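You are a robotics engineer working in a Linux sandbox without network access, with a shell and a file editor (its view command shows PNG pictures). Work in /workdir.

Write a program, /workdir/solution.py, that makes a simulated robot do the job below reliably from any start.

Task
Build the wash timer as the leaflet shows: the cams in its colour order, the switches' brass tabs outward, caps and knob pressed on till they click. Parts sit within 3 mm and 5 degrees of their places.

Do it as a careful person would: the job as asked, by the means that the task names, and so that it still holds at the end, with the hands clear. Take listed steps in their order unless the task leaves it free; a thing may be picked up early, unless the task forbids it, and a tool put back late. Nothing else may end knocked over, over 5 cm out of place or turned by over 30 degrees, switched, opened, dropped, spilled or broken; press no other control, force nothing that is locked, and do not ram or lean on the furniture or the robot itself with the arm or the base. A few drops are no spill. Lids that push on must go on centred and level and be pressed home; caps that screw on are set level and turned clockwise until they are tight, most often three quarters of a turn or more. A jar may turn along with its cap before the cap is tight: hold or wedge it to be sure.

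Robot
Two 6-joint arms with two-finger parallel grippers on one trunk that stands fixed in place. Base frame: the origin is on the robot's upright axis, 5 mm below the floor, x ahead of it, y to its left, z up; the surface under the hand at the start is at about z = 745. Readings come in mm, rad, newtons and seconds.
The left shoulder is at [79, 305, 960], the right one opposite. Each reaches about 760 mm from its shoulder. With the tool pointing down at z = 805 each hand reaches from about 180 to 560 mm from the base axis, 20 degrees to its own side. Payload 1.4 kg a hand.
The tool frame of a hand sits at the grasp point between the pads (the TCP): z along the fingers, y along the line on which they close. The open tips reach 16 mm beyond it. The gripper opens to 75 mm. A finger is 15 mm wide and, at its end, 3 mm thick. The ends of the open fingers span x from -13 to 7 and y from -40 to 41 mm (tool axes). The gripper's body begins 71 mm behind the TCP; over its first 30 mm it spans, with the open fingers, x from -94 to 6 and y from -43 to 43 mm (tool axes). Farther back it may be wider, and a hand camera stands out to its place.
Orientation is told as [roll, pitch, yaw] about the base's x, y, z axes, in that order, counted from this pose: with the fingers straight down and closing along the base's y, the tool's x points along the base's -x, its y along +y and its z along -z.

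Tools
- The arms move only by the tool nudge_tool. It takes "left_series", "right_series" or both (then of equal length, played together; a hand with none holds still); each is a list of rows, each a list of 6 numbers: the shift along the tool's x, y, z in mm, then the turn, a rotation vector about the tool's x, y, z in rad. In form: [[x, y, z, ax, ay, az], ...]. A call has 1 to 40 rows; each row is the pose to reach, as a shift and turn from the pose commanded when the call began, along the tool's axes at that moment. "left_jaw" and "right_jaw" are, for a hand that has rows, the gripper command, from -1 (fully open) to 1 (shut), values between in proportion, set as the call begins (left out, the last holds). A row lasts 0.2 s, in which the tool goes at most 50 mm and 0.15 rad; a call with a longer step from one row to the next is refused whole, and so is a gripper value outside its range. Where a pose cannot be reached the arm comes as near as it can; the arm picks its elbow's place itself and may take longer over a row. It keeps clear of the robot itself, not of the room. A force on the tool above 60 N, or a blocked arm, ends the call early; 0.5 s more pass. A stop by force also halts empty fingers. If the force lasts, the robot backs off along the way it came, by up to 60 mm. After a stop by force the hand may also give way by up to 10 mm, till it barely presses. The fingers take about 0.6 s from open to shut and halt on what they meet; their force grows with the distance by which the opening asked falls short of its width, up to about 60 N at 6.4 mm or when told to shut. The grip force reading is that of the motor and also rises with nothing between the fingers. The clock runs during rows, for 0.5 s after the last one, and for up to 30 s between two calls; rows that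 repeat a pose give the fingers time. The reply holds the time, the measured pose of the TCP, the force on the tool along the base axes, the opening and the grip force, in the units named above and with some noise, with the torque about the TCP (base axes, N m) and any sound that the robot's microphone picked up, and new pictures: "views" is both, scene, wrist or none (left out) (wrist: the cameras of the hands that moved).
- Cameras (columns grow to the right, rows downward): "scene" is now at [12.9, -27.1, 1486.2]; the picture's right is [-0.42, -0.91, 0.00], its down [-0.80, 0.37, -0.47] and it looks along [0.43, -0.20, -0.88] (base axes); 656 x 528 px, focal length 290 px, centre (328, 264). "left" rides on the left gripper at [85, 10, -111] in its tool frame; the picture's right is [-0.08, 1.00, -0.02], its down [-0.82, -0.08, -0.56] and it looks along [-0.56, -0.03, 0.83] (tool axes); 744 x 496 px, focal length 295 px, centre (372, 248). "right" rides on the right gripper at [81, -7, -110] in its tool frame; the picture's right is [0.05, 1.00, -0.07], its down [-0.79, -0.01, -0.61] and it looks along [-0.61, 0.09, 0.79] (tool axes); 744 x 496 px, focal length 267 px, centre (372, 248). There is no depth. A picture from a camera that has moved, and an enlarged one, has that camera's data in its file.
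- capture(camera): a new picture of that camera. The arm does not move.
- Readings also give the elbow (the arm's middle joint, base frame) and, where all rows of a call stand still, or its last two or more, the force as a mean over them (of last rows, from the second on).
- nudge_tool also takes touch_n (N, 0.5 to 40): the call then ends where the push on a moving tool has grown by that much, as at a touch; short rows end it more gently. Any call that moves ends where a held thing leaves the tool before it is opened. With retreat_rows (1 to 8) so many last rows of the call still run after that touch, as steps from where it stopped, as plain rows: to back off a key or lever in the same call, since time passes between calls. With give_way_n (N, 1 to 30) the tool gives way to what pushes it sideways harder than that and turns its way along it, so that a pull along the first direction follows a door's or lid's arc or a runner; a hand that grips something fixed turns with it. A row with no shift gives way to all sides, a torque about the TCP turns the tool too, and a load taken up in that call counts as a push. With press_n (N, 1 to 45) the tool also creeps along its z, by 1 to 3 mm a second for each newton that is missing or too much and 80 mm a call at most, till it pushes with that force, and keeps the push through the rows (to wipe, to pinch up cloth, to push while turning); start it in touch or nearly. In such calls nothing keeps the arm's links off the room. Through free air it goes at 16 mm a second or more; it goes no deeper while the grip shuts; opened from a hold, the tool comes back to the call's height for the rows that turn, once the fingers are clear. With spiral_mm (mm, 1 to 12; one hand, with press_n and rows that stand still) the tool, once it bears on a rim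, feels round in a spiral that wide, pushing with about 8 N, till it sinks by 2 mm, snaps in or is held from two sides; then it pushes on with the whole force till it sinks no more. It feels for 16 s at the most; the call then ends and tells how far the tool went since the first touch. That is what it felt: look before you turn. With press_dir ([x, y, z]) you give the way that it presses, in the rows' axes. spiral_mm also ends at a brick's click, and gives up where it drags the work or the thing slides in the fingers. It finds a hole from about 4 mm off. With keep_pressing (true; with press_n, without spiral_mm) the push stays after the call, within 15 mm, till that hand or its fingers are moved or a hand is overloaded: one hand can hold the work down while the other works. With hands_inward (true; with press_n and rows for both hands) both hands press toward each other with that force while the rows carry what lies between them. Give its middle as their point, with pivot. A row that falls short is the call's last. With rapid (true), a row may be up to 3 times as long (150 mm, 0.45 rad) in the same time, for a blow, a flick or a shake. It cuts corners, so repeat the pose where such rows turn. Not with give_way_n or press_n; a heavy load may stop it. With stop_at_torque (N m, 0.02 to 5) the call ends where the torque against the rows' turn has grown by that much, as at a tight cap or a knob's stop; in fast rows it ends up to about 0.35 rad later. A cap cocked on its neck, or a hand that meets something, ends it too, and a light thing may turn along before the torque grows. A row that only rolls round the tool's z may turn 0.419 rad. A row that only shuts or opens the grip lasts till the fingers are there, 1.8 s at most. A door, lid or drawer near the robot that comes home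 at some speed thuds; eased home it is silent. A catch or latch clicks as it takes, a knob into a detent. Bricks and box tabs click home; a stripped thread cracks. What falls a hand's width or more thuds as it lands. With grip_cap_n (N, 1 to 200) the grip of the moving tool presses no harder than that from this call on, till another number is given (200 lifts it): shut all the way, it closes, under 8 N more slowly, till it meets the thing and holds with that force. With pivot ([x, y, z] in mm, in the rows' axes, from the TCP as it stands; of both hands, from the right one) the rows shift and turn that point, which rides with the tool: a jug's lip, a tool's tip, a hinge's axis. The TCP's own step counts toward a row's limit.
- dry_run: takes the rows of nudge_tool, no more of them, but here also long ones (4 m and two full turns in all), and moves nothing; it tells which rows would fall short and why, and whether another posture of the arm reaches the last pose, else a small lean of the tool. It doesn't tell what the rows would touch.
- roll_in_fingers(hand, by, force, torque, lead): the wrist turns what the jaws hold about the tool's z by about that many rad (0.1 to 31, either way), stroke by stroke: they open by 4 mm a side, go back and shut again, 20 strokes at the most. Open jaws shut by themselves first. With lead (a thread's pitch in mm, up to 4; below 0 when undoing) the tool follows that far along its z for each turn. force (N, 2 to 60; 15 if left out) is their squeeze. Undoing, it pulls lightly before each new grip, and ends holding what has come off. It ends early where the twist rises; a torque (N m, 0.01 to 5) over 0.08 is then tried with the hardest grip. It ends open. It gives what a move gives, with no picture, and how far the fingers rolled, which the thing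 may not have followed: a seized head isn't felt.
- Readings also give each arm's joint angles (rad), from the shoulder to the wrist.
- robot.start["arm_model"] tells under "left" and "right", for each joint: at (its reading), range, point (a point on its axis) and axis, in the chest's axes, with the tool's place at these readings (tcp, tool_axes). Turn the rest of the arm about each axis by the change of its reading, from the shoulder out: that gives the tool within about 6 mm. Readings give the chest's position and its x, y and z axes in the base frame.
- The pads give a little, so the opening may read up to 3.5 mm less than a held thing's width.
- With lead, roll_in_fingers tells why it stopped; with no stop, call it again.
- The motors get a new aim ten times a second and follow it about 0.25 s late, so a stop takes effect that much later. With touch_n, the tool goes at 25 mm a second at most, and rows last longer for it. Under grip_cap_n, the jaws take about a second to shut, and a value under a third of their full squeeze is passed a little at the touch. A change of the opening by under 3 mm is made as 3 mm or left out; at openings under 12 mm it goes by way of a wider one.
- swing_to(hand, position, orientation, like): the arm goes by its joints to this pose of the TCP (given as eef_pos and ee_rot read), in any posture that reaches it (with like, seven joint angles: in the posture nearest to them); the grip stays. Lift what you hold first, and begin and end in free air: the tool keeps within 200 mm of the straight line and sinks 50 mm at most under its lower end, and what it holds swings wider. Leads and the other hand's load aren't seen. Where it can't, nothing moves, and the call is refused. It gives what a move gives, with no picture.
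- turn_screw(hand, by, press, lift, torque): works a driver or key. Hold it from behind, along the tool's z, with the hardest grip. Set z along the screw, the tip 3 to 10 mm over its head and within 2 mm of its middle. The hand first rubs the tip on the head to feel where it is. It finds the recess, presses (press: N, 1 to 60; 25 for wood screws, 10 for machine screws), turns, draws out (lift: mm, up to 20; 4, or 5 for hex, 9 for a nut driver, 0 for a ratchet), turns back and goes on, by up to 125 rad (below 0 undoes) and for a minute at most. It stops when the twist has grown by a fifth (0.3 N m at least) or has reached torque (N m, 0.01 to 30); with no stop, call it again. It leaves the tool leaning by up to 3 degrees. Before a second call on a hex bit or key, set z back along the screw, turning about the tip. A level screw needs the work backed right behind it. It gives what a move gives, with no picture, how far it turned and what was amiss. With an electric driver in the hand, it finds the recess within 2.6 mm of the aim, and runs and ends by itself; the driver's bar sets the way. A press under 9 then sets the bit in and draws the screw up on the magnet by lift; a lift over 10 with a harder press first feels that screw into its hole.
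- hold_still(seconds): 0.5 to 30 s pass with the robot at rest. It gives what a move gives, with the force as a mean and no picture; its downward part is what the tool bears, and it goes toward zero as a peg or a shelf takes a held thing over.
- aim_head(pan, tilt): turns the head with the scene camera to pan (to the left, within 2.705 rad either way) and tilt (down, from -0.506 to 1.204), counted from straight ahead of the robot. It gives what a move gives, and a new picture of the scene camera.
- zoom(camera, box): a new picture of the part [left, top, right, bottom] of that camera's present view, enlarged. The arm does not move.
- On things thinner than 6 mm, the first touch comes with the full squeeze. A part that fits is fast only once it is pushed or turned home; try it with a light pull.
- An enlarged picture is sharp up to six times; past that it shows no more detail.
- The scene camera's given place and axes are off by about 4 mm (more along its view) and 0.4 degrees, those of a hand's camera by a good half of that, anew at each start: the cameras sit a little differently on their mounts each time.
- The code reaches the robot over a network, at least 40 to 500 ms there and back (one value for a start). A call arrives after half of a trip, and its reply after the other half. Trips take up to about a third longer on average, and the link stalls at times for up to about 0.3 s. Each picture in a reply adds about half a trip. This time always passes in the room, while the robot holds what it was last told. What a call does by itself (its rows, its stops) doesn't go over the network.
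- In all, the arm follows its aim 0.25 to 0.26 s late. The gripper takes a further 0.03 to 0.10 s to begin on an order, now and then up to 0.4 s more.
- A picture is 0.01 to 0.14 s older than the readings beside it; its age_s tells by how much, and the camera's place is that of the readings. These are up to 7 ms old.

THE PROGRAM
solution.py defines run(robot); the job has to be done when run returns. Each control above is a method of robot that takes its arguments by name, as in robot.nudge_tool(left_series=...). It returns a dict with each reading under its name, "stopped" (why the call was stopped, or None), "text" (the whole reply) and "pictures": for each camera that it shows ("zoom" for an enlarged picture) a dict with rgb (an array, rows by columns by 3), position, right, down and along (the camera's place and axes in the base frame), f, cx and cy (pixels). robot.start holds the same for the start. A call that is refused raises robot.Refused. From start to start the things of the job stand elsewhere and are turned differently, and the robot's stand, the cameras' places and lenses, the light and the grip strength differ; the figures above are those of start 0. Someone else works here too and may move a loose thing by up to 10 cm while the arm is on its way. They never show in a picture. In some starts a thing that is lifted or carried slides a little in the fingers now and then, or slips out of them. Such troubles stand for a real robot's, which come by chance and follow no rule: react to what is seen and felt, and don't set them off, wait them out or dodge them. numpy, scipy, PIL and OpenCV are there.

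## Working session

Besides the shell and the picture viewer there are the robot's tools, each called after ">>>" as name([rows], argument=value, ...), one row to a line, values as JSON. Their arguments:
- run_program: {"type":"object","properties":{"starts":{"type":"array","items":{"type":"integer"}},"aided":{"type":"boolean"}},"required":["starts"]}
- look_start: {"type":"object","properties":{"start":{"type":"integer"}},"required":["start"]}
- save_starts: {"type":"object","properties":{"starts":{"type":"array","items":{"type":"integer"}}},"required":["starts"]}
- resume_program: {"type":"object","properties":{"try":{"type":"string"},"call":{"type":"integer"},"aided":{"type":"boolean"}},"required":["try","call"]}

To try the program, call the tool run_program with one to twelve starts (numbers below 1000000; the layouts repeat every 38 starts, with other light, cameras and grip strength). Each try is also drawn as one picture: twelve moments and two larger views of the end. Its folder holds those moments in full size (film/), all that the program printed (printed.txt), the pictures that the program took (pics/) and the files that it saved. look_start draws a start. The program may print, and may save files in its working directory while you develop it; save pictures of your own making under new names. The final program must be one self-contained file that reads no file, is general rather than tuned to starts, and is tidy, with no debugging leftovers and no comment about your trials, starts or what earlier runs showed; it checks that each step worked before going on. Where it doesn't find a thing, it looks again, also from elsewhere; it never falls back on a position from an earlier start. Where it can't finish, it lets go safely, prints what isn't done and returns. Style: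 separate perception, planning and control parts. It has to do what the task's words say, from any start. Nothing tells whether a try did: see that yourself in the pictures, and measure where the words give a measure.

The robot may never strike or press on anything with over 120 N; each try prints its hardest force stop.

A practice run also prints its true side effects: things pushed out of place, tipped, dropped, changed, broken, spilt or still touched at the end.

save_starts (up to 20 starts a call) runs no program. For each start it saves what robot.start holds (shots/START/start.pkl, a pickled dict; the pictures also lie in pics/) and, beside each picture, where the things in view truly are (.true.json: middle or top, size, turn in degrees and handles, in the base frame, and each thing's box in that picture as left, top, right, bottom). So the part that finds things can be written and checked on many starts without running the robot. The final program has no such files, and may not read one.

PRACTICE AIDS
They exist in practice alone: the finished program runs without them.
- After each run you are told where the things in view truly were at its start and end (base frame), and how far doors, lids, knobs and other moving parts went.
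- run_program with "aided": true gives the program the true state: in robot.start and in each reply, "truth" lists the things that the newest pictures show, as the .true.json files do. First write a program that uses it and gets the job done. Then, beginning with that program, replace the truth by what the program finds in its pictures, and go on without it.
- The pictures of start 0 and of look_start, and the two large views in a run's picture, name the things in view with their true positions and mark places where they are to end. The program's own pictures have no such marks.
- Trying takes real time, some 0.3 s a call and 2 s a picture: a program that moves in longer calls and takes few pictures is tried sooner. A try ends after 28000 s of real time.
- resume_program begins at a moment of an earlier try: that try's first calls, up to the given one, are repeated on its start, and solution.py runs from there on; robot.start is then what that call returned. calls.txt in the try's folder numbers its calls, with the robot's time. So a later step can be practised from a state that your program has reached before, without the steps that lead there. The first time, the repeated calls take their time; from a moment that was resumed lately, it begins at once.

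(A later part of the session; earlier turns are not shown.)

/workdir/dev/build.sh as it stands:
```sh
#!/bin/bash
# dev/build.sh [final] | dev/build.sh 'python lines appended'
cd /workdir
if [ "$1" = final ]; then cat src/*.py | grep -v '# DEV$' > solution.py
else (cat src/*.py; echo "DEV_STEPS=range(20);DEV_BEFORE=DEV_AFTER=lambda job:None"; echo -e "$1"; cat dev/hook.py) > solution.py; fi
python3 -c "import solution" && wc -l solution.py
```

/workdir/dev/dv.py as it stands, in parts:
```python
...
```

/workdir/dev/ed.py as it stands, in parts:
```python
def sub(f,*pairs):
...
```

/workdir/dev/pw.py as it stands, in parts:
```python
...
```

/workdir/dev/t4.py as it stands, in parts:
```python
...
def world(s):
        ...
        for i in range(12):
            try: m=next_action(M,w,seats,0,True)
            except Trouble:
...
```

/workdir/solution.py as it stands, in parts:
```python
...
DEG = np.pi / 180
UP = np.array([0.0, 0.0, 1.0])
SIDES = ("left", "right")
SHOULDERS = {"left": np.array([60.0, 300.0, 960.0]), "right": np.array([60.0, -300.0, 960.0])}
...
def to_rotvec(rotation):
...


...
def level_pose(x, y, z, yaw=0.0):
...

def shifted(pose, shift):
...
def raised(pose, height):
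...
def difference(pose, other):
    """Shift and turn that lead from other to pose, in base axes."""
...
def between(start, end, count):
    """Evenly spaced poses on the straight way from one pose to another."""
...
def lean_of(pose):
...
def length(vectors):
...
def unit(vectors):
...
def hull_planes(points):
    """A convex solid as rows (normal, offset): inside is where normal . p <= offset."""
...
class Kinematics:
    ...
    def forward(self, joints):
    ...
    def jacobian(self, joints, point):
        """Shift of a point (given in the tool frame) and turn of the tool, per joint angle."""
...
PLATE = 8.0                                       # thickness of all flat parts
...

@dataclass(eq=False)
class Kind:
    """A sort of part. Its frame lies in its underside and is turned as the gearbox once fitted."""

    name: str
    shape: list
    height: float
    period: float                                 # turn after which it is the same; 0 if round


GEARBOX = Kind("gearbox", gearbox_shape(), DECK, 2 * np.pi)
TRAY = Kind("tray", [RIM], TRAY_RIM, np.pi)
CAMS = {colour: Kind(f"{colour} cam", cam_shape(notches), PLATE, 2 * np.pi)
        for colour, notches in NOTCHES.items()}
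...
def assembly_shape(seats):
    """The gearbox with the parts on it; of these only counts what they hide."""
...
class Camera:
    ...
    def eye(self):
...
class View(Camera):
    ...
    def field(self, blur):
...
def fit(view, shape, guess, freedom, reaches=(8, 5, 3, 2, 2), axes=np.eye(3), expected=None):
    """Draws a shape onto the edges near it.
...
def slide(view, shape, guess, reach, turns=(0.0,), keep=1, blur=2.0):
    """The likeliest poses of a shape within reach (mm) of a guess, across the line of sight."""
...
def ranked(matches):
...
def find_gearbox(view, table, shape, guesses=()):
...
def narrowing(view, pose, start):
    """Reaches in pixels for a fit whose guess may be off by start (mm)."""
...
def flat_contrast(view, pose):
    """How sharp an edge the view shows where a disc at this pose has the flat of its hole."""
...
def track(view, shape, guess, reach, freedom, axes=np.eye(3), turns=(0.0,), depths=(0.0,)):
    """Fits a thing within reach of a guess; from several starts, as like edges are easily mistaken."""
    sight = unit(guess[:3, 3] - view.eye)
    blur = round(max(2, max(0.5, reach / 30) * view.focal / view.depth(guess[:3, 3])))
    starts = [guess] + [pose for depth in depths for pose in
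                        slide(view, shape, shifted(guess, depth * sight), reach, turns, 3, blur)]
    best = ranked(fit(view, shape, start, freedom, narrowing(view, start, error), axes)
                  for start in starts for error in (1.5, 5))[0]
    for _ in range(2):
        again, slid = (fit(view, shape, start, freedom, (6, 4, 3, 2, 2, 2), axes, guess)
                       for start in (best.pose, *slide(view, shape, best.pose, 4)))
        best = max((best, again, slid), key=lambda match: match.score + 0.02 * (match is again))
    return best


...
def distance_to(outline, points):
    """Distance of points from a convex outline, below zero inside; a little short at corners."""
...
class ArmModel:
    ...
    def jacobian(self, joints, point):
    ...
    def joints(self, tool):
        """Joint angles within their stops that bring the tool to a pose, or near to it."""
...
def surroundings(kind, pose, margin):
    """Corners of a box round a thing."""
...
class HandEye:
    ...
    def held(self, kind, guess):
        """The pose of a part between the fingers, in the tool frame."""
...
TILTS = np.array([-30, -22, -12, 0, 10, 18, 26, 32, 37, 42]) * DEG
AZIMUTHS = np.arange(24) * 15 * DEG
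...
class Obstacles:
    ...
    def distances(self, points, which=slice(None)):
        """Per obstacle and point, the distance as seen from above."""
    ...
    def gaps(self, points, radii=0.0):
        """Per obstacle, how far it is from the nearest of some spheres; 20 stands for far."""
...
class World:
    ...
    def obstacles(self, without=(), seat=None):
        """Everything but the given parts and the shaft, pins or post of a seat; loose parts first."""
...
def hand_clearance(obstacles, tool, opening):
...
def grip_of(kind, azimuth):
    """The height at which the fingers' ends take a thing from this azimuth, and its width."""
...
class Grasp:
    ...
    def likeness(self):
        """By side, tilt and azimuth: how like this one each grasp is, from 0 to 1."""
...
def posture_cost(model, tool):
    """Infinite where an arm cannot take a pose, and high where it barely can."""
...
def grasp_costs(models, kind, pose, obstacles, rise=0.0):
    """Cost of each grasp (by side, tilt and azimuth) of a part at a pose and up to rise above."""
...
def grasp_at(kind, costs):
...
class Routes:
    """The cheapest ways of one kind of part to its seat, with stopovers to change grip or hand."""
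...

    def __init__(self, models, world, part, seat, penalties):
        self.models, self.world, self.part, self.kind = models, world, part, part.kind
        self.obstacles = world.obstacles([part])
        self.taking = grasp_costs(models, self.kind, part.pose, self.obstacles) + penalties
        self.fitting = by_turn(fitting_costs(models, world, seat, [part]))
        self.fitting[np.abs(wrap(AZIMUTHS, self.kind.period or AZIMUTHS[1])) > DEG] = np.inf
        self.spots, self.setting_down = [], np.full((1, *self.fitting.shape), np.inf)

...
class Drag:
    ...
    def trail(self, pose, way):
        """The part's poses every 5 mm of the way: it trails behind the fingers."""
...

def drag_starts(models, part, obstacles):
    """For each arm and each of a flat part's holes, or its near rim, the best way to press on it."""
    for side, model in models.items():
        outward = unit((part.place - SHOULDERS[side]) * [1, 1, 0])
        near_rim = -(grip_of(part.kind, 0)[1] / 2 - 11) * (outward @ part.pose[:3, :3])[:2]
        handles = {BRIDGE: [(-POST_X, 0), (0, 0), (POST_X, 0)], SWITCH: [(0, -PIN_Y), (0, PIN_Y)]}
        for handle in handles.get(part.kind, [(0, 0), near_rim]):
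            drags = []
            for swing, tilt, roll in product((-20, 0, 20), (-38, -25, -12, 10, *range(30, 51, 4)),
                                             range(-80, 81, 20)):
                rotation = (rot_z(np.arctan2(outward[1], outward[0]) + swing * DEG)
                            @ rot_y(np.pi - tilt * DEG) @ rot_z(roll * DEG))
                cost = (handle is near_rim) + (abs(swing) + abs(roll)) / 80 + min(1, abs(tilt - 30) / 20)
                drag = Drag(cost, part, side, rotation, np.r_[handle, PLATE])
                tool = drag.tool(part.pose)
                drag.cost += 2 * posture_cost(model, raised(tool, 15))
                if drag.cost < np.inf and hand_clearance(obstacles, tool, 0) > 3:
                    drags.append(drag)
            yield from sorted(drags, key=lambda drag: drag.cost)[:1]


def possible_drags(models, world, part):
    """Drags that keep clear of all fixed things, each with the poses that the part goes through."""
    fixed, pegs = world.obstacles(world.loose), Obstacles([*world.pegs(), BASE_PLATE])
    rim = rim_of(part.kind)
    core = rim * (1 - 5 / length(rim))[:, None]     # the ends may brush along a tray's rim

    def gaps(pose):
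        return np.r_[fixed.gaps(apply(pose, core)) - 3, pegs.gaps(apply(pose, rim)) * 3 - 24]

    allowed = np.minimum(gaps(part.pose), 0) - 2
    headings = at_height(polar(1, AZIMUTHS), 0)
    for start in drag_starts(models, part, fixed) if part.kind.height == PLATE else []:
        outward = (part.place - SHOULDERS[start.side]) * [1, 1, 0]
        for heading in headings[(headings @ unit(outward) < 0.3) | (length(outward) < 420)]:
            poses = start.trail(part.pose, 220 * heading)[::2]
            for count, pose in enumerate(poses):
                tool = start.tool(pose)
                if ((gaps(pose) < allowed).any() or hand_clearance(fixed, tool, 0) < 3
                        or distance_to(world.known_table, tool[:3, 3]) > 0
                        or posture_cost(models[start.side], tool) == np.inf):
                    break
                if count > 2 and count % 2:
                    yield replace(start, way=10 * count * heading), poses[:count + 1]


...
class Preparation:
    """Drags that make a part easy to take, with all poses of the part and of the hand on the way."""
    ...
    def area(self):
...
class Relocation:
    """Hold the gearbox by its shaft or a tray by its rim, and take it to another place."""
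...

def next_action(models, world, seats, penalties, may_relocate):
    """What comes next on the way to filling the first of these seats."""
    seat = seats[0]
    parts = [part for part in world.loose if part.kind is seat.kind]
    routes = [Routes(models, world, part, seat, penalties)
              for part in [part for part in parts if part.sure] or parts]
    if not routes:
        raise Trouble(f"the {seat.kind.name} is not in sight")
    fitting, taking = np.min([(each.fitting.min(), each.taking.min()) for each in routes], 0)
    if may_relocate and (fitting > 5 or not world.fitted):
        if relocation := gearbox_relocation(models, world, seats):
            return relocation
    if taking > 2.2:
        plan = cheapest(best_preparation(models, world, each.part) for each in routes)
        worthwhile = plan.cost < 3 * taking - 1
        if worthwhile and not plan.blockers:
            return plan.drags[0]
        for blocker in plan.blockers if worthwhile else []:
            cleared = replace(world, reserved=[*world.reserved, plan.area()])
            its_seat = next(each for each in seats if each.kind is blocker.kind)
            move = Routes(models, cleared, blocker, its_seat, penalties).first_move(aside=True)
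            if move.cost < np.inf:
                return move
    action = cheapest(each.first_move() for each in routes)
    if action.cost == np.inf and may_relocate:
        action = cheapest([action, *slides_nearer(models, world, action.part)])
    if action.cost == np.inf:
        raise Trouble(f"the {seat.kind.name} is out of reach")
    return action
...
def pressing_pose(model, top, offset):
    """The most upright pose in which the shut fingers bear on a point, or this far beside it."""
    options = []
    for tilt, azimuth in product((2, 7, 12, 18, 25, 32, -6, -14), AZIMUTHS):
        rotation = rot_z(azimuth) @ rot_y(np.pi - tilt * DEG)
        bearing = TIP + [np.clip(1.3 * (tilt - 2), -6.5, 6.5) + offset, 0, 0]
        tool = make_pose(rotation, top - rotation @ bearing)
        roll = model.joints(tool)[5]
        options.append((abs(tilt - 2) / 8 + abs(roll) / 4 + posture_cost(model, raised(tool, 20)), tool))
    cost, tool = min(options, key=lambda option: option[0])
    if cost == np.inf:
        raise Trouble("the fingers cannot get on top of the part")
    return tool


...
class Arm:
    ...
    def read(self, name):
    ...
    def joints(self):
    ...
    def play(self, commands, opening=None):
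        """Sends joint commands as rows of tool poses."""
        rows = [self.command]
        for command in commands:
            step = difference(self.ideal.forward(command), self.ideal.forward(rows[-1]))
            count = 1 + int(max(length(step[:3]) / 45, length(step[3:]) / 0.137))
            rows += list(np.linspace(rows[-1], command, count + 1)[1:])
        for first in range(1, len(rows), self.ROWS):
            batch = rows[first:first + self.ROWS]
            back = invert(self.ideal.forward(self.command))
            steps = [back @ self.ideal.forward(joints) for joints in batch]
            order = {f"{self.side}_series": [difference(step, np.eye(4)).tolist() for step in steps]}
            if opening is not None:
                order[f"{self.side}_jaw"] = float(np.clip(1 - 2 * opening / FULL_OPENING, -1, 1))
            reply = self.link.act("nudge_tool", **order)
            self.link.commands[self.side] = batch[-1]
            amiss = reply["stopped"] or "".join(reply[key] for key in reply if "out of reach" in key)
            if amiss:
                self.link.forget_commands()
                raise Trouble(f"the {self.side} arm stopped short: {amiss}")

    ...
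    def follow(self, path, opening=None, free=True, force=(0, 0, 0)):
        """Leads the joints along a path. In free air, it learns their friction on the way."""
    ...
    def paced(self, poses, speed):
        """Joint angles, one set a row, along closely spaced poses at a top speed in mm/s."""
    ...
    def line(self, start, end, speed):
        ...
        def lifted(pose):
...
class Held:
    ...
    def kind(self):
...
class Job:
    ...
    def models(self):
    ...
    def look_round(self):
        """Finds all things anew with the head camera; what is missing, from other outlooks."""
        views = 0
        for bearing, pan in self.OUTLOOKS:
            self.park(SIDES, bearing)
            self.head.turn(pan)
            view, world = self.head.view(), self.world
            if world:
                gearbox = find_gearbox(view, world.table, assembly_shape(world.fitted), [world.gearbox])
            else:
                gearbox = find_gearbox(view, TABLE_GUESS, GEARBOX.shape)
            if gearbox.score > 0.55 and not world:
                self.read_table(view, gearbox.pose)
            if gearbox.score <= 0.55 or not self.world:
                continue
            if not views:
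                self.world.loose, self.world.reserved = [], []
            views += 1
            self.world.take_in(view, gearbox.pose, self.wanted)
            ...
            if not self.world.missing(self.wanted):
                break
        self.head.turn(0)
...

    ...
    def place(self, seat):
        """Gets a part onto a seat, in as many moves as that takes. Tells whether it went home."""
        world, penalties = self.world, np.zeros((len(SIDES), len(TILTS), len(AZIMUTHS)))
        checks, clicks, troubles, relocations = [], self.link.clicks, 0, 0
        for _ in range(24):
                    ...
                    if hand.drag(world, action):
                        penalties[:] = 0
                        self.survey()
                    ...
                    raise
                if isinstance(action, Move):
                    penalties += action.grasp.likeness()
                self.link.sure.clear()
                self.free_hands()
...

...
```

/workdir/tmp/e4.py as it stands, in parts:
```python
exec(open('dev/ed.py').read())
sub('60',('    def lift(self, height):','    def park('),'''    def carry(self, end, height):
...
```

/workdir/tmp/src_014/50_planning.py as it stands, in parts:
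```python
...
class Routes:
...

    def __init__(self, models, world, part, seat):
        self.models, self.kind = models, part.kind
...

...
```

```bash
cd /workdir && dev/build.sh final && python3 dev/lint.py | head -40; grep -n '.\{101,\}' src/*.py | grep -v '# DEV$'; sed -n '1,/^class Kinematics/p' src/10_geometry.py; sed -n '/^def read_leaflet/,$p' src/40_finding.py
```

```text
2530 solution.py
UNDEFINED top k
UNDEFINED top step
UNDEFINED top x
UNDEFINED top colour
UNDEFINED top notches
unused local between way
unused local genexpr k
unused local genexpr k
unused local face_edges z
unused local solids_of pose
unused local best_turn directions
unused local track turns
unused local track sight
unused local track blur
unused local find_trays brightness
unused local find_trays shifts
unused local name_colours rgb
unused local misses model
unused local view tile
unused local view row
unused local seated turn
unused local parts_in tray
unused local obstacles without
unused local obstacles seat
unused local obstacles sides
unused local hand_solids opening
unused local hand_solids sign
unused local hand_spheres thick
unused local likeness apart
unused local grasp_costs rise
unused local by_turn costs
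unused local free_spots rim
unused local add_stopovers stand_in
unused local rate everything
unused local lookouts sign
unused local lookouts obstacles
unused local play back
unused local paced marks
unused local move speed
unused local place trouble
src/30_vision.py:111:        offsets = offsets + step / 2 * (before - after) / np.minimum(before - 2 * here + after, -1e-6)
src/40_finding.py:107:        match.pose = max((match.pose @ level_pose(0, 0, 0, tooth * 12 * DEG) for tooth in range(30)),
src/40_finding.py:113:    """Fits a thing within reach of a guess; from several starts, as like edges are easily mistaken."""
src/40_finding.py:160:    """What looks like loose parts in an area. wanted counts the kinds; taken holds outlines to skip."""
src/45_arm_model.py:28:        return np.kron(np.eye(2), self.foot[:3, :3]) @ self.ideal.jacobian(joints + self.zeros, point)
src/47_looking.py:85:        """The gearbox within reach of a guess, with these seats filled and that part in the hand."""
src/47_looking.py:87:        view, shape = self.view(surroundings(GEARBOX, guess, reach), blockers), assembly_shape(seats)
src/47_looking.py:111:        poses = [gearbox @ level_pose(seat.x, 0, z, turn) for z in np.arange(seat.z, seat.entry + 4, 3)]
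src/47_looking.py:117:                               narrowing(view, pose, error)) for pose in guesses for error in (1, 3))[0]
src/47_looking.py:128:        view = self.view(points, [hull_planes(surroundings(held.kind, self.arm.tool @ held.pose, 0))], 2)
src/50_planning.py:85:    known_table: np.ndarray = field(default_factory=lambda: np.zeros((0, 2)))   # seen to bear things
src/50_planning.py:131:        """Everything but the given parts and the shaft, pins or post of a seat; loose parts first."""
src/50_planning.py:291:    room = np.min([*obstacles.distances(grid), *(distance_to(area, grid) for area in world.reserved)],
src/50_planning.py:418:    """For each arm and each of a flat part's holes, or its near rim, the best way to press on it."""
src/50_planning.py:429:                cost = (handle is near_rim) + (abs(swing) + abs(roll)) / 80 + min(1, abs(tilt - 30) / 20)
src/50_planning.py:465:    """Drags that make a part easy to take, with all poses of the part and of the hand on the way."""
src/50_planning.py:475:        return Preparation(self.part, self.poses + poses, [*self.drags, replace(drag, part=self.part)],
src/50_planning.py:552:        if on_table and all((gaps(pose) >= allowed).all() for pose in between(world.gearbox, goal, 8)):
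src/50_planning.py:581:                best, limit = Relocation(cost, grasp_at(GEARBOX, costs), handle, world.gearbox, goal), cost
src/50_planning.py:597:    inward = min(((shoulder - part.place) * [1, 1, 0] for shoulder in SHOULDERS.values()), key=length)
src/50_planning.py:666:        options.append((abs(tilt - 2) / 8 + abs(roll) / 4 + posture_cost(model, raised(tool, 20)), tool))
src/50_planning.py:674:    """Poses from which a hand's camera sees the table under it, first along the robot's base plate."""
src/60_control.py:42:    LEADS_BY_LOAD = np.array([[0, -0.18, -0.18, -0.3, -1.5, 0], [0, 0.11, 0.11, -0.3, -1.5, 0]]) * DEG
src/60_control.py:98:            order = {f"{self.side}_series": [difference(step, np.eye(4)).tolist() for step in steps]}
src/60_control.py:103:            amiss = reply["stopped"] or "".join(reply[key] for key in reply if "out of reach" in key)
src/60_control.py:176:        self.follow(self.paced([self.tool, *across], 220) + self.line(lifted(tool), tool, 130), opening)
src/60_control.py:203:            self.follow(self.line(self.tool, raised(pose, height), 25), free=False, force=weight * UP)
src/60_control.py:205:            weight = np.clip(weight + 0.12 * (pose[2, 3] + height - self.tool[2, 3]), 0, self.PAYLOAD)
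src/70_skills.py:31:        self.drift = np.zeros(3)                  # of a part as this hand saw it, from its known place
src/70_skills.py:79:        """Goes down to a pose, aiming a little beyond; comes up again if something is in the way."""
src/70_skills.py:317:        """Tells whether a part is home, square and, if it should, has clicked, after setting it right."""
src/80_job.py:60:                gearbox = find_gearbox(view, world.table, assembly_shape(world.fitted), [world.gearbox])
src/80_job.py:123:                action = next_action(self.models, world, self.seats_left, penalties, relocations < 4)
src/80_job.py:190:        print(f"All parts are on, but {'; '.join(job.flaws)}." if job.flaws else "The timer is built.")
"""Builds the wash timer with two soft arms, a head camera and two hand cameras.

Lengths are in mm, angles in rad, forces in N. A pose is a 4 x 4 matrix in the base frame.
The file has five parts: geometry, perception, planning, control and the job itself.
"""
from collections import Counter
from contextlib import suppress
from copy import copy
from dataclasses import dataclass, field, replace
from functools import cache
from itertools import product

import cv2
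import numpy as np
from scipy import fft
from scipy.optimize import least_squares, linear_sum_assignment
from scipy.spatial import ConvexHull
from scipy.spatial.transform import Rotation

# ==================================================================================================
# GEOMETRY
# ==================================================================================================

DEG = np.pi / 180
UP = np.array([0.0, 0.0, 1.0])
SIDES = ("left", "right")
SHOULDERS = {"left": np.array([60.0, 300.0, 960.0]), "right": np.array([60.0, -300.0, 960.0])}


class Trouble(Exception):
    """A step did not work out."""


def rot_x(angle):
    c, s = np.cos(angle), np.sin(angle)
    return np.array([[1, 0, 0], [0, c, -s], [0, s, c]])


def rot_y(angle):
    c, s = np.cos(angle), np.sin(angle)
    return np.array([[c, 0, s], [0, 1, 0], [-s, 0, c]])


def rot_z(angle):
    c, s = np.cos(angle), np.sin(angle)
    return np.array([[c, -s, 0], [s, c, 0], [0, 0, 1]])


def to_rotvec(rotation):
    return Rotation.from_matrix(rotation).as_rotvec()


def from_rotvec(vector):
    return cv2.Rodrigues(np.array(vector, float))[0]


def make_pose(rotation, position=(0, 0, 0)):
    pose = np.eye(4)
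    pose[:3, :3], pose[:3, 3] = rotation, position
    return pose


def level_pose(x, y, z, yaw=0.0):
    return make_pose(rot_z(yaw), (x, y, z))


def shifted(pose, shift):
    return make_pose(pose[:3, :3], pose[:3, 3] + shift)


def raised(pose, height):
    return shifted(pose, UP * height)


def turned(pose, rotvec, pivot):
    rotation = from_rotvec(rotvec)
    return make_pose(rotation, pivot - rotation @ pivot) @ pose


def invert(pose):
    return make_pose(pose[:3, :3].T, -pose[:3, :3].T @ pose[:3, 3])


def apply(pose, points):
    return np.asarray(points, float) @ pose[:3, :3].T + pose[:3, 3]


def difference(pose, other):
    """Shift and turn that lead from other to pose, in base axes."""
    return np.r_[pose[:3, 3] - other[:3, 3], to_rotvec(pose[:3, :3] @ other[:3, :3].T)]


def between(start, end, count):
    """Evenly spaced poses on the straight way from one pose to another."""
    way = difference(end, start)
    return [shifted(turned(start, way[3:] * share, start[:3, 3]), way[:3] * share)
            for share in np.linspace(0, 1, count)]


def yaw_of(pose):
    return np.arctan2(pose[1, 0], pose[0, 0])


def lean_of(pose):
    return np.arccos(np.clip(pose[2, 2], -1, 1))


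def levelled(pose):
    return level_pose(*pose[:3, 3], yaw_of(pose))


def wrap(angle, period=2 * np.pi):
    return (angle + period / 2) % period - period / 2


def length(vectors):
    return np.linalg.norm(vectors, axis=-1)


def unit(vectors):
    return vectors / np.maximum(length(vectors), 1e-12)[..., None]


def polar(radius, angle):
    return np.stack([radius * np.cos(angle), radius * np.sin(angle)], -1)


def at_height(points, z):
    points = np.asarray(points, float)
    return np.concatenate([points, np.full((*points.shape[:-1], 1), float(z))], -1)


def outline_of(points):
    """The convex outline of points as seen from above."""
    return cv2.convexHull(np.float32(points)[:, :2].copy())[:, 0].astype(float)


def hull_planes(points):
    """A convex solid as rows (normal, offset): inside is where normal . p <= offset."""
    equations = np.unique(ConvexHull(points).equations.round(5), axis=0)
    return equations * [1, 1, 1, -1]


def moved_planes(pose, planes):
    normals = planes[:, :3] @ pose[:3, :3].T
    return np.c_[normals, planes[:, 3] + normals @ pose[:3, 3]]


def hidden_by(planes, points, eye):
    """Which points cannot be seen from the eye because the convex solid is in the way."""
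    room = planes[:, 3] - points @ planes[:, :3].T
    slope = (eye - points) @ planes[:, :3].T
    cut = room / np.where(np.abs(slope) < 1e-9, 1e-9, slope)
    return np.where(slope < 0, cut, 0).max(1).clip(0) < np.where(slope >= 0, cut, 1).min(1)


class Kinematics:
def read_leaflet(view, leaflet):
    """The cams' colours from the bottom up, as steps 3 to 8 call for them."""
    samples = []
    for step in range(3, 9):
        left, bottom, right, top = leaflet_panel(step)
        icon = circle(4, right - 11, top - 8.7) * [1, 0.6] + [0, 0.4 * (top - 8.7)]
        cam, paper = (view.colour(apply(leaflet, at_height(outline, 0)))
                      for outline in (icon, circle(3, left + 10, bottom + 8)))
        samples.append(cam / paper)
    return name_colours(samples)
```

```bash
cd /workdir && cat > tmp/e.py <<'EOF'
exec(open('dev/ed.py').read())
sub('10','''def lean_of(pose):
    return np.arccos(np.clip(pose[2, 2], -1, 1))


''','')
sub('30','''        offsets = offsets + step / 2 * (before - after) / np.minimum(before - 2 * here + after, -1e-6)
''','''        curvature = np.minimum(before - 2 * here + after, -1e-6)
        offsets = offsets + step / 2 * (before - after) / curvature
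''')
sub('40','''        match.pose = max((match.pose @ level_pose(0, 0, 0, tooth * 12 * DEG) for tooth in range(30)),
                         key=lambda each: flat_contrast(view, each))
''','''        poses = [match.pose @ level_pose(0, 0, 0, tooth * 12 * DEG) for tooth in range(30)]
        match.pose = max(poses, key=lambda each: flat_contrast(view, each))
''',
'Fits a thing within reach of a guess; from several starts, as like edges are easily mistaken.',
'Fits a thing within reach of a guess, several times over, as like edges may mislead.',
'''    starts = [guess] + [pose for depth in depths for pose in
                        slide(view, shape, shifted(guess, depth * sight), reach, turns, 3, blur)]
    best = ranked(fit(view, shape, start, freedom, narrowing(view, start, error), axes)
                  for start in starts for error in (1.5, 5))[0]
    for _ in range(2):
        again, slid = (fit(view, shape, start, freedom, (6, 4, 3, 2, 2, 2), axes, guess)
                       for start in (best.pose, *slide(view, shape, best.pose, 4)))
''','''    seeds = [guess] + [pose for depth in depths for pose in
                       slide(view, shape, shifted(guess, depth * sight), reach, turns, 3, blur)]
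    best = ranked(fit(view, shape, seed, freedom, narrowing(view, seed, error), axes)
                  for seed in seeds for error in (1.5, 5))[0]
    for _ in range(2):
        again, slid = (fit(view, shape, seed, freedom, (6, 4, 3, 2, 2, 2), axes, guess)
                       for seed in (best.pose, *slide(view, shape, best.pose, 4)))
''',
'What looks like loose parts in an area. wanted counts the kinds; taken holds outlines to skip.',
'What looks like the wanted parts in an area, outside the outlines that are taken.')
sub('45','''        return np.kron(np.eye(2), self.foot[:3, :3]) @ self.ideal.jacobian(joints + self.zeros, point)
''','''        ideal = self.ideal.jacobian(joints + self.zeros, point)
        return np.kron(np.eye(2), self.foot[:3, :3]) @ ideal
''')
sub('47','The gearbox within reach of a guess, with these seats filled and that part in the hand.',
'The gearbox within reach of a guess, with these seats filled and that part held.',
'''        view, shape = self.view(surroundings(GEARBOX, guess, reach), blockers), assembly_shape(seats)
''','''        view = self.view(surroundings(GEARBOX, guess, reach), blockers)
        shape = assembly_shape(seats)
''',
'''        poses = [gearbox @ level_pose(seat.x, 0, z, turn) for z in np.arange(seat.z, seat.entry + 4, 3)]
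''','''        poses = [gearbox @ level_pose(seat.x, 0, z, turn)
                 for z in np.arange(seat.z, seat.entry + 4, 3)]
''',
'''                               narrowing(view, pose, error)) for pose in guesses for error in (1, 3))[0]
''','''                               narrowing(view, pose, error))
                           for pose in guesses for error in (1, 3))[0]
''',
'''        view = self.view(points, [hull_planes(surroundings(held.kind, self.arm.tool @ held.pose, 0))], 2)
''','''        load = hull_planes(surroundings(held.kind, self.arm.tool @ held.pose, 0))
        view = self.view(points, [load], 2)
''')
sub('50',
'''    known_table: np.ndarray = field(default_factory=lambda: np.zeros((0, 2)))   # seen to bear things
''','''    known_table: np.ndarray = field(default_factory=lambda: np.zeros((0, 2)))   # seen bearing things
    setbacks: Setbacks = field(default_factory=Setbacks)
'''.replace('   # seen bearing things','  # an outline'),
'''@dataclass
class World:''','''class Setbacks:
    """The grasps and drags that have failed, so that the next try may differ from them."""

    def __init__(self):
        self.grasp_costs = np.zeros((len(SIDES), len(TILTS), len(AZIMUTHS)))
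        self.drags = []

    def note(self, action):
        if isinstance(action, Move):
            self.grasp_costs += action.grasp.likeness()
        elif isinstance(action, Drag):
            self.drags.append(action)

    def drag_cost(self, rotation):
        return sum(np.exp(-(length(to_rotvec(rotation @ drag.rotation.T)) / 0.5) ** 2)
                   for drag in self.drags)


@dataclass
class World:''',
'Everything but the given parts and the shaft, pins or post of a seat; loose parts first.',
'All but the given parts and the shaft, pins or post of a seat; loose parts first.',
'''    room = np.min([*obstacles.distances(grid), *(distance_to(area, grid) for area in world.reserved)],
                  0) - grip_of(part.kind, 0)[1] / 2
''','''    distances = [*obstacles.distances(grid), *(distance_to(area, grid) for area in world.reserved)]
    room = np.min(distances, 0) - grip_of(part.kind, 0)[1] / 2
''',
'def __init__(self, models, world, part, seat, penalties):','def __init__(self, models, world, part, seat):',
'''        self.taking = grasp_costs(models, self.kind, part.pose, self.obstacles) + penalties
''','''        self.taking = (grasp_costs(models, self.kind, part.pose, self.obstacles)
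                       + world.setbacks.grasp_costs)
''',
'''def drag_starts(models, part, obstacles):
    """For each arm and each of a flat part's holes, or its near rim, the best way to press on it."""
''','''def drag_holds(models, part, obstacles, setbacks):
    """For each arm and each hole of a flat part, or its near rim, the best way to press on it."""
''',
'''                cost = (handle is near_rim) + (abs(swing) + abs(roll)) / 80 + min(1, abs(tilt - 30) / 20)
''','''                cost = ((handle is near_rim) + (abs(swing) + abs(roll)) / 80
                        + min(1, abs(tilt - 30) / 20) + setbacks.drag_cost(rotation))
''',
('    for start in drag_starts(','@dataclass\nclass Preparation'),
'''    for hold in drag_holds(models, part, fixed, world.setbacks) if part.kind.flat else []:
        outward = (part.place - SHOULDERS[hold.side]) * [1, 1, 0]
        for heading in headings[(headings @ unit(outward) < 0.3) | (length(outward) < 420)]:
            poses = hold.trail(part.pose, 220 * heading)[::2]
            for count, pose in enumerate(poses):
                tool = hold.tool(pose)
                if ((gaps(pose) < allowed).any() or hand_clearance(fixed, tool, 0) < 3
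                        or distance_to(world.known_table, tool[:3, 3]) > 0
                        or posture_cost(models[hold.side], tool) == np.inf):
                    break
                if count > 2 and count % 2:
                    yield replace(hold, way=10 * count * heading), poses[:count + 1]


''',
'Drags that make a part easy to take, with all poses of the part and of the hand on the way.',
'Drags that make a part easy to take, with all poses of part and hand on the way.',
'''        return Preparation(self.part, self.poses + poses, [*self.drags, replace(drag, part=self.part)],
''','''        return Preparation(self.part, self.poses + poses,
                           [*self.drags, replace(drag, part=self.part)],
''',
'''        if on_table and all((gaps(pose) >= allowed).all() for pose in between(world.gearbox, goal, 8)):
''','''        way = between(world.gearbox, goal, 8)
        if on_table and all((gaps(pose) >= allowed).all() for pose in way):
''',
'''                best, limit = Relocation(cost, grasp_at(GEARBOX, costs), handle, world.gearbox, goal), cost
''','''                best = Relocation(cost, grasp_at(GEARBOX, costs), handle, world.gearbox, goal)
                limit = cost
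''',
'''    inward = min(((shoulder - part.place) * [1, 1, 0] for shoulder in SHOULDERS.values()), key=length)
''','''    inward = min(((SHOULDERS[side] - part.place) * [1, 1, 0] for side in SIDES), key=length)
''',
'def next_action(models, world, seats, penalties, may_relocate):','def next_action(models, world, seats, may_relocate):',
'''    routes = [Routes(models, world, part, seat, penalties)
''','''    routes = [Routes(models, world, part, seat)
''',
'its_seat, penalties).first_move','its_seat).first_move',
'''        roll = model.joints(tool)[5]
        options.append((abs(tilt - 2) / 8 + abs(roll) / 4 + posture_cost(model, raised(tool, 20)), tool))
''','''        cost = abs(tilt - 2) / 8 + abs(model.joints(tool)[5]) / 4
        options.append((cost + posture_cost(model, raised(tool, 20)), tool))
''',
"Poses from which a hand's camera sees the table under it, first along the robot's base plate.",
"Poses from which a hand's camera sees the table under it, first along the base plate.")
sub('60','''    LEADS_BY_LOAD = np.array([[0, -0.18, -0.18, -0.3, -1.5, 0], [0, 0.11, 0.11, -0.3, -1.5, 0]]) * DEG
''','''    LEADS_BY_LOAD = np.array([[0, -0.18, -0.18, -0.3, -1.5, 0],
                              [0, 0.11, 0.11, -0.3, -1.5, 0]]) * DEG
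''',
'''            steps = [back @ self.ideal.forward(joints) for joints in batch]
            order = {f"{self.side}_series": [difference(step, np.eye(4)).tolist() for step in steps]}
''','''            steps = [difference(back @ self.ideal.forward(joints), np.eye(4)) for joints in batch]
            order = {f"{self.side}_series": [step.tolist() for step in steps]}
''',
'''            amiss = reply["stopped"] or "".join(reply[key] for key in reply if "out of reach" in key)
            if amiss:
''','''            short = "".join(reply[key] for key in reply if "out of reach" in key)
            if amiss := reply["stopped"] or short:
''',
'''        self.follow(self.paced([self.tool, *across], 220) + self.line(lifted(tool), tool, 130), opening)
''','''        path = self.paced([self.tool, *across], 220) + self.line(lifted(tool), tool, 130)
        self.follow(path, opening)
''',
'''            self.follow(self.line(self.tool, raised(pose, height), 25), free=False, force=weight * UP)
''','''            aloft = raised(pose, height)
            self.follow(self.line(self.tool, aloft, 25), free=False, force=weight * UP)
''',
'(pose[2, 3] + height - self.tool[2, 3]), 0, self.PAYLOAD)','(aloft[2, 3] - self.tool[2, 3]), 0, self.PAYLOAD)')
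sub('70','# of a part as this hand saw it, from its known place',"# between this hand's sight and the head's",
'Goes down to a pose, aiming a little beyond; comes up again if something is in the way.',
'Goes down to a pose, aiming a little beyond; comes up if something is in the way.',
'Tells whether a part is home, square and, if it should, has clicked, after setting it right.',
'Sets a part right if need be. Tells whether it is home and square, or has clicked.')
sub('80','''            if world:
                gearbox = find_gearbox(view, world.table, assembly_shape(world.fitted), [world.gearbox])
''','''            if world:
                shape = assembly_shape(world.fitted)
                gearbox = find_gearbox(view, world.table, shape, [world.gearbox])
''',
'''        world, penalties = self.world, np.zeros((len(SIDES), len(TILTS), len(AZIMUTHS)))
''','''        world = self.world
        world.setbacks = Setbacks()
''',
'self.seats_left, penalties, relocations < 4','self.seats_left, relocations < 4',
'penalties[:] = 0','world.setbacks = Setbacks()',
'''                if isinstance(action, Move):
                    penalties += action.grasp.likeness()
''','''                world.setbacks.note(action)
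''',
'''        print(f"All parts are on, but {'; '.join(job.flaws)}." if job.flaws else "The timer is built.")
''','''        flaws = "; ".join(job.flaws)
        print(f"All parts are on, but {flaws}." if flaws else "The timer is built.")
''')
sub('20','''    period: float                                 # turn after which it is the same; 0 if round
''','''    period: float                                 # turn after which it is the same; 0 if round

    @property
    def flat(self):
        return self.height == PLATE
''')
EOF
cat dev/ed.py; python3 tmp/e.py; echo 'def lean_of(pose): return np.arccos(np.clip(pose[2,2],-1,1))' >> dev/hook.py; echo 'def lean_of(pose): return np.arccos(np.clip(pose[2,2],-1,1))' >> dev/dv.py; sed -i 's/next_action(M,w,seats,0,True)/next_action(M,w,seats,True)/' dev/t4.py; grep -n "next_action\|Routes(" dev/*.py; dev/build.sh final;  grep -n '.\{101,\}' solution.py; python3 dev/lint.py | grep -v "unused local"; OMP_NUM_THREADS=1 python3 dev/t4.py 21 3; sed -n '/^def possible_drags/,/^class Preparation/p' solution.py | tail -12
```

```text
def sub(f,*pairs):
    import glob
    f=glob.glob(f'/workdir/src/{f}*')[0];s=open(f).read()
    for a,b in zip(pairs[::2],pairs[1::2]):
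        if isinstance(a,tuple):
            i=s.index(a[0]);j=s.index(a[1],i) if a[1] else len(s);s=s[:i]+b+s[j:]
        else:
            assert a in s,(f,a);s=s.replace(a,b)
    open(f,'w').write(s)
dev/pw.py:10:    w,seats=world_at(R,int(a));x=next_action(M,w,seats,np.zeros((2,len(TILTS),24)),True)
dev/t4.py:35:            try: m=next_action(M,w,seats,True)
2565 solution.py
UNDEFINED top k
UNDEFINED top step
UNDEFINED top x
UNDEFINED top colour
UNDEFINED top notches
used once: []
odd attrs: ['Refused', 'at', 'capture', 'fun', 'next_fast_len']
arity 58 eye 1 [(0, 0, [], None)]
arity 570 eye 1 [(0, 0, [], None)]
arity 778 eye 1 [(0, 0, [], None)]
arity 1126 eye 1 [(0, 0, [], None)]
arity 1127 eye 1 [(0, 0, [], None)]
arity 577 eye 1 [(0, 0, [], None)]
arity 984 eye 1 [(0, 0, [], None)]
arity 665 circle 5 [(1, 3, ['radius', 'x', 'y'], None)]
arity 945 eye 1 [(0, 0, [], None)]
arity 1267 eye 1 [(0, 0, [], None)]
arity 1412 eye 1 [(0, 0, [], None)]
arity 1944 eye 1 [(0, 0, [], None)]
arity 2271 eye 1 [(0, 0, [], None)]
arity 858 eye 1 [(0, 0, [], None)]
arity 1542 eye 1 [(0, 0, [], None)]
long lines: 0
21 12 swi:(dr30 t30)R0 swi:(dr30 t37)R0 swi:(dr70 t37)R-12R0
3 8 bri:(dr50 t30)R-22R10
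            for count, pose in enumerate(poses):
                tool = hold.tool(pose)
                if ((gaps(pose) < allowed).any() or hand_clearance(fixed, tool, 0) < 3
                        or distance_to(world.known_table, tool[:3, 3]) > 0
                        or posture_cost(models[hold.side], tool) == np.inf):
                    break
                if count > 2 and count % 2:
                    yield replace(hold, way=10 * count * heading), poses[:count + 1]


@dataclass
class Preparation:
```

```bash
cd /workdir && sed -i 's/next_action(M,w,seats,np.zeros((2,len(TILTS),24)),True)/next_action(M,w,seats,True)/' dev/pw.py; dev/build.sh; cp -r src tmp/src_027
```

```text
2644 solution.py
```

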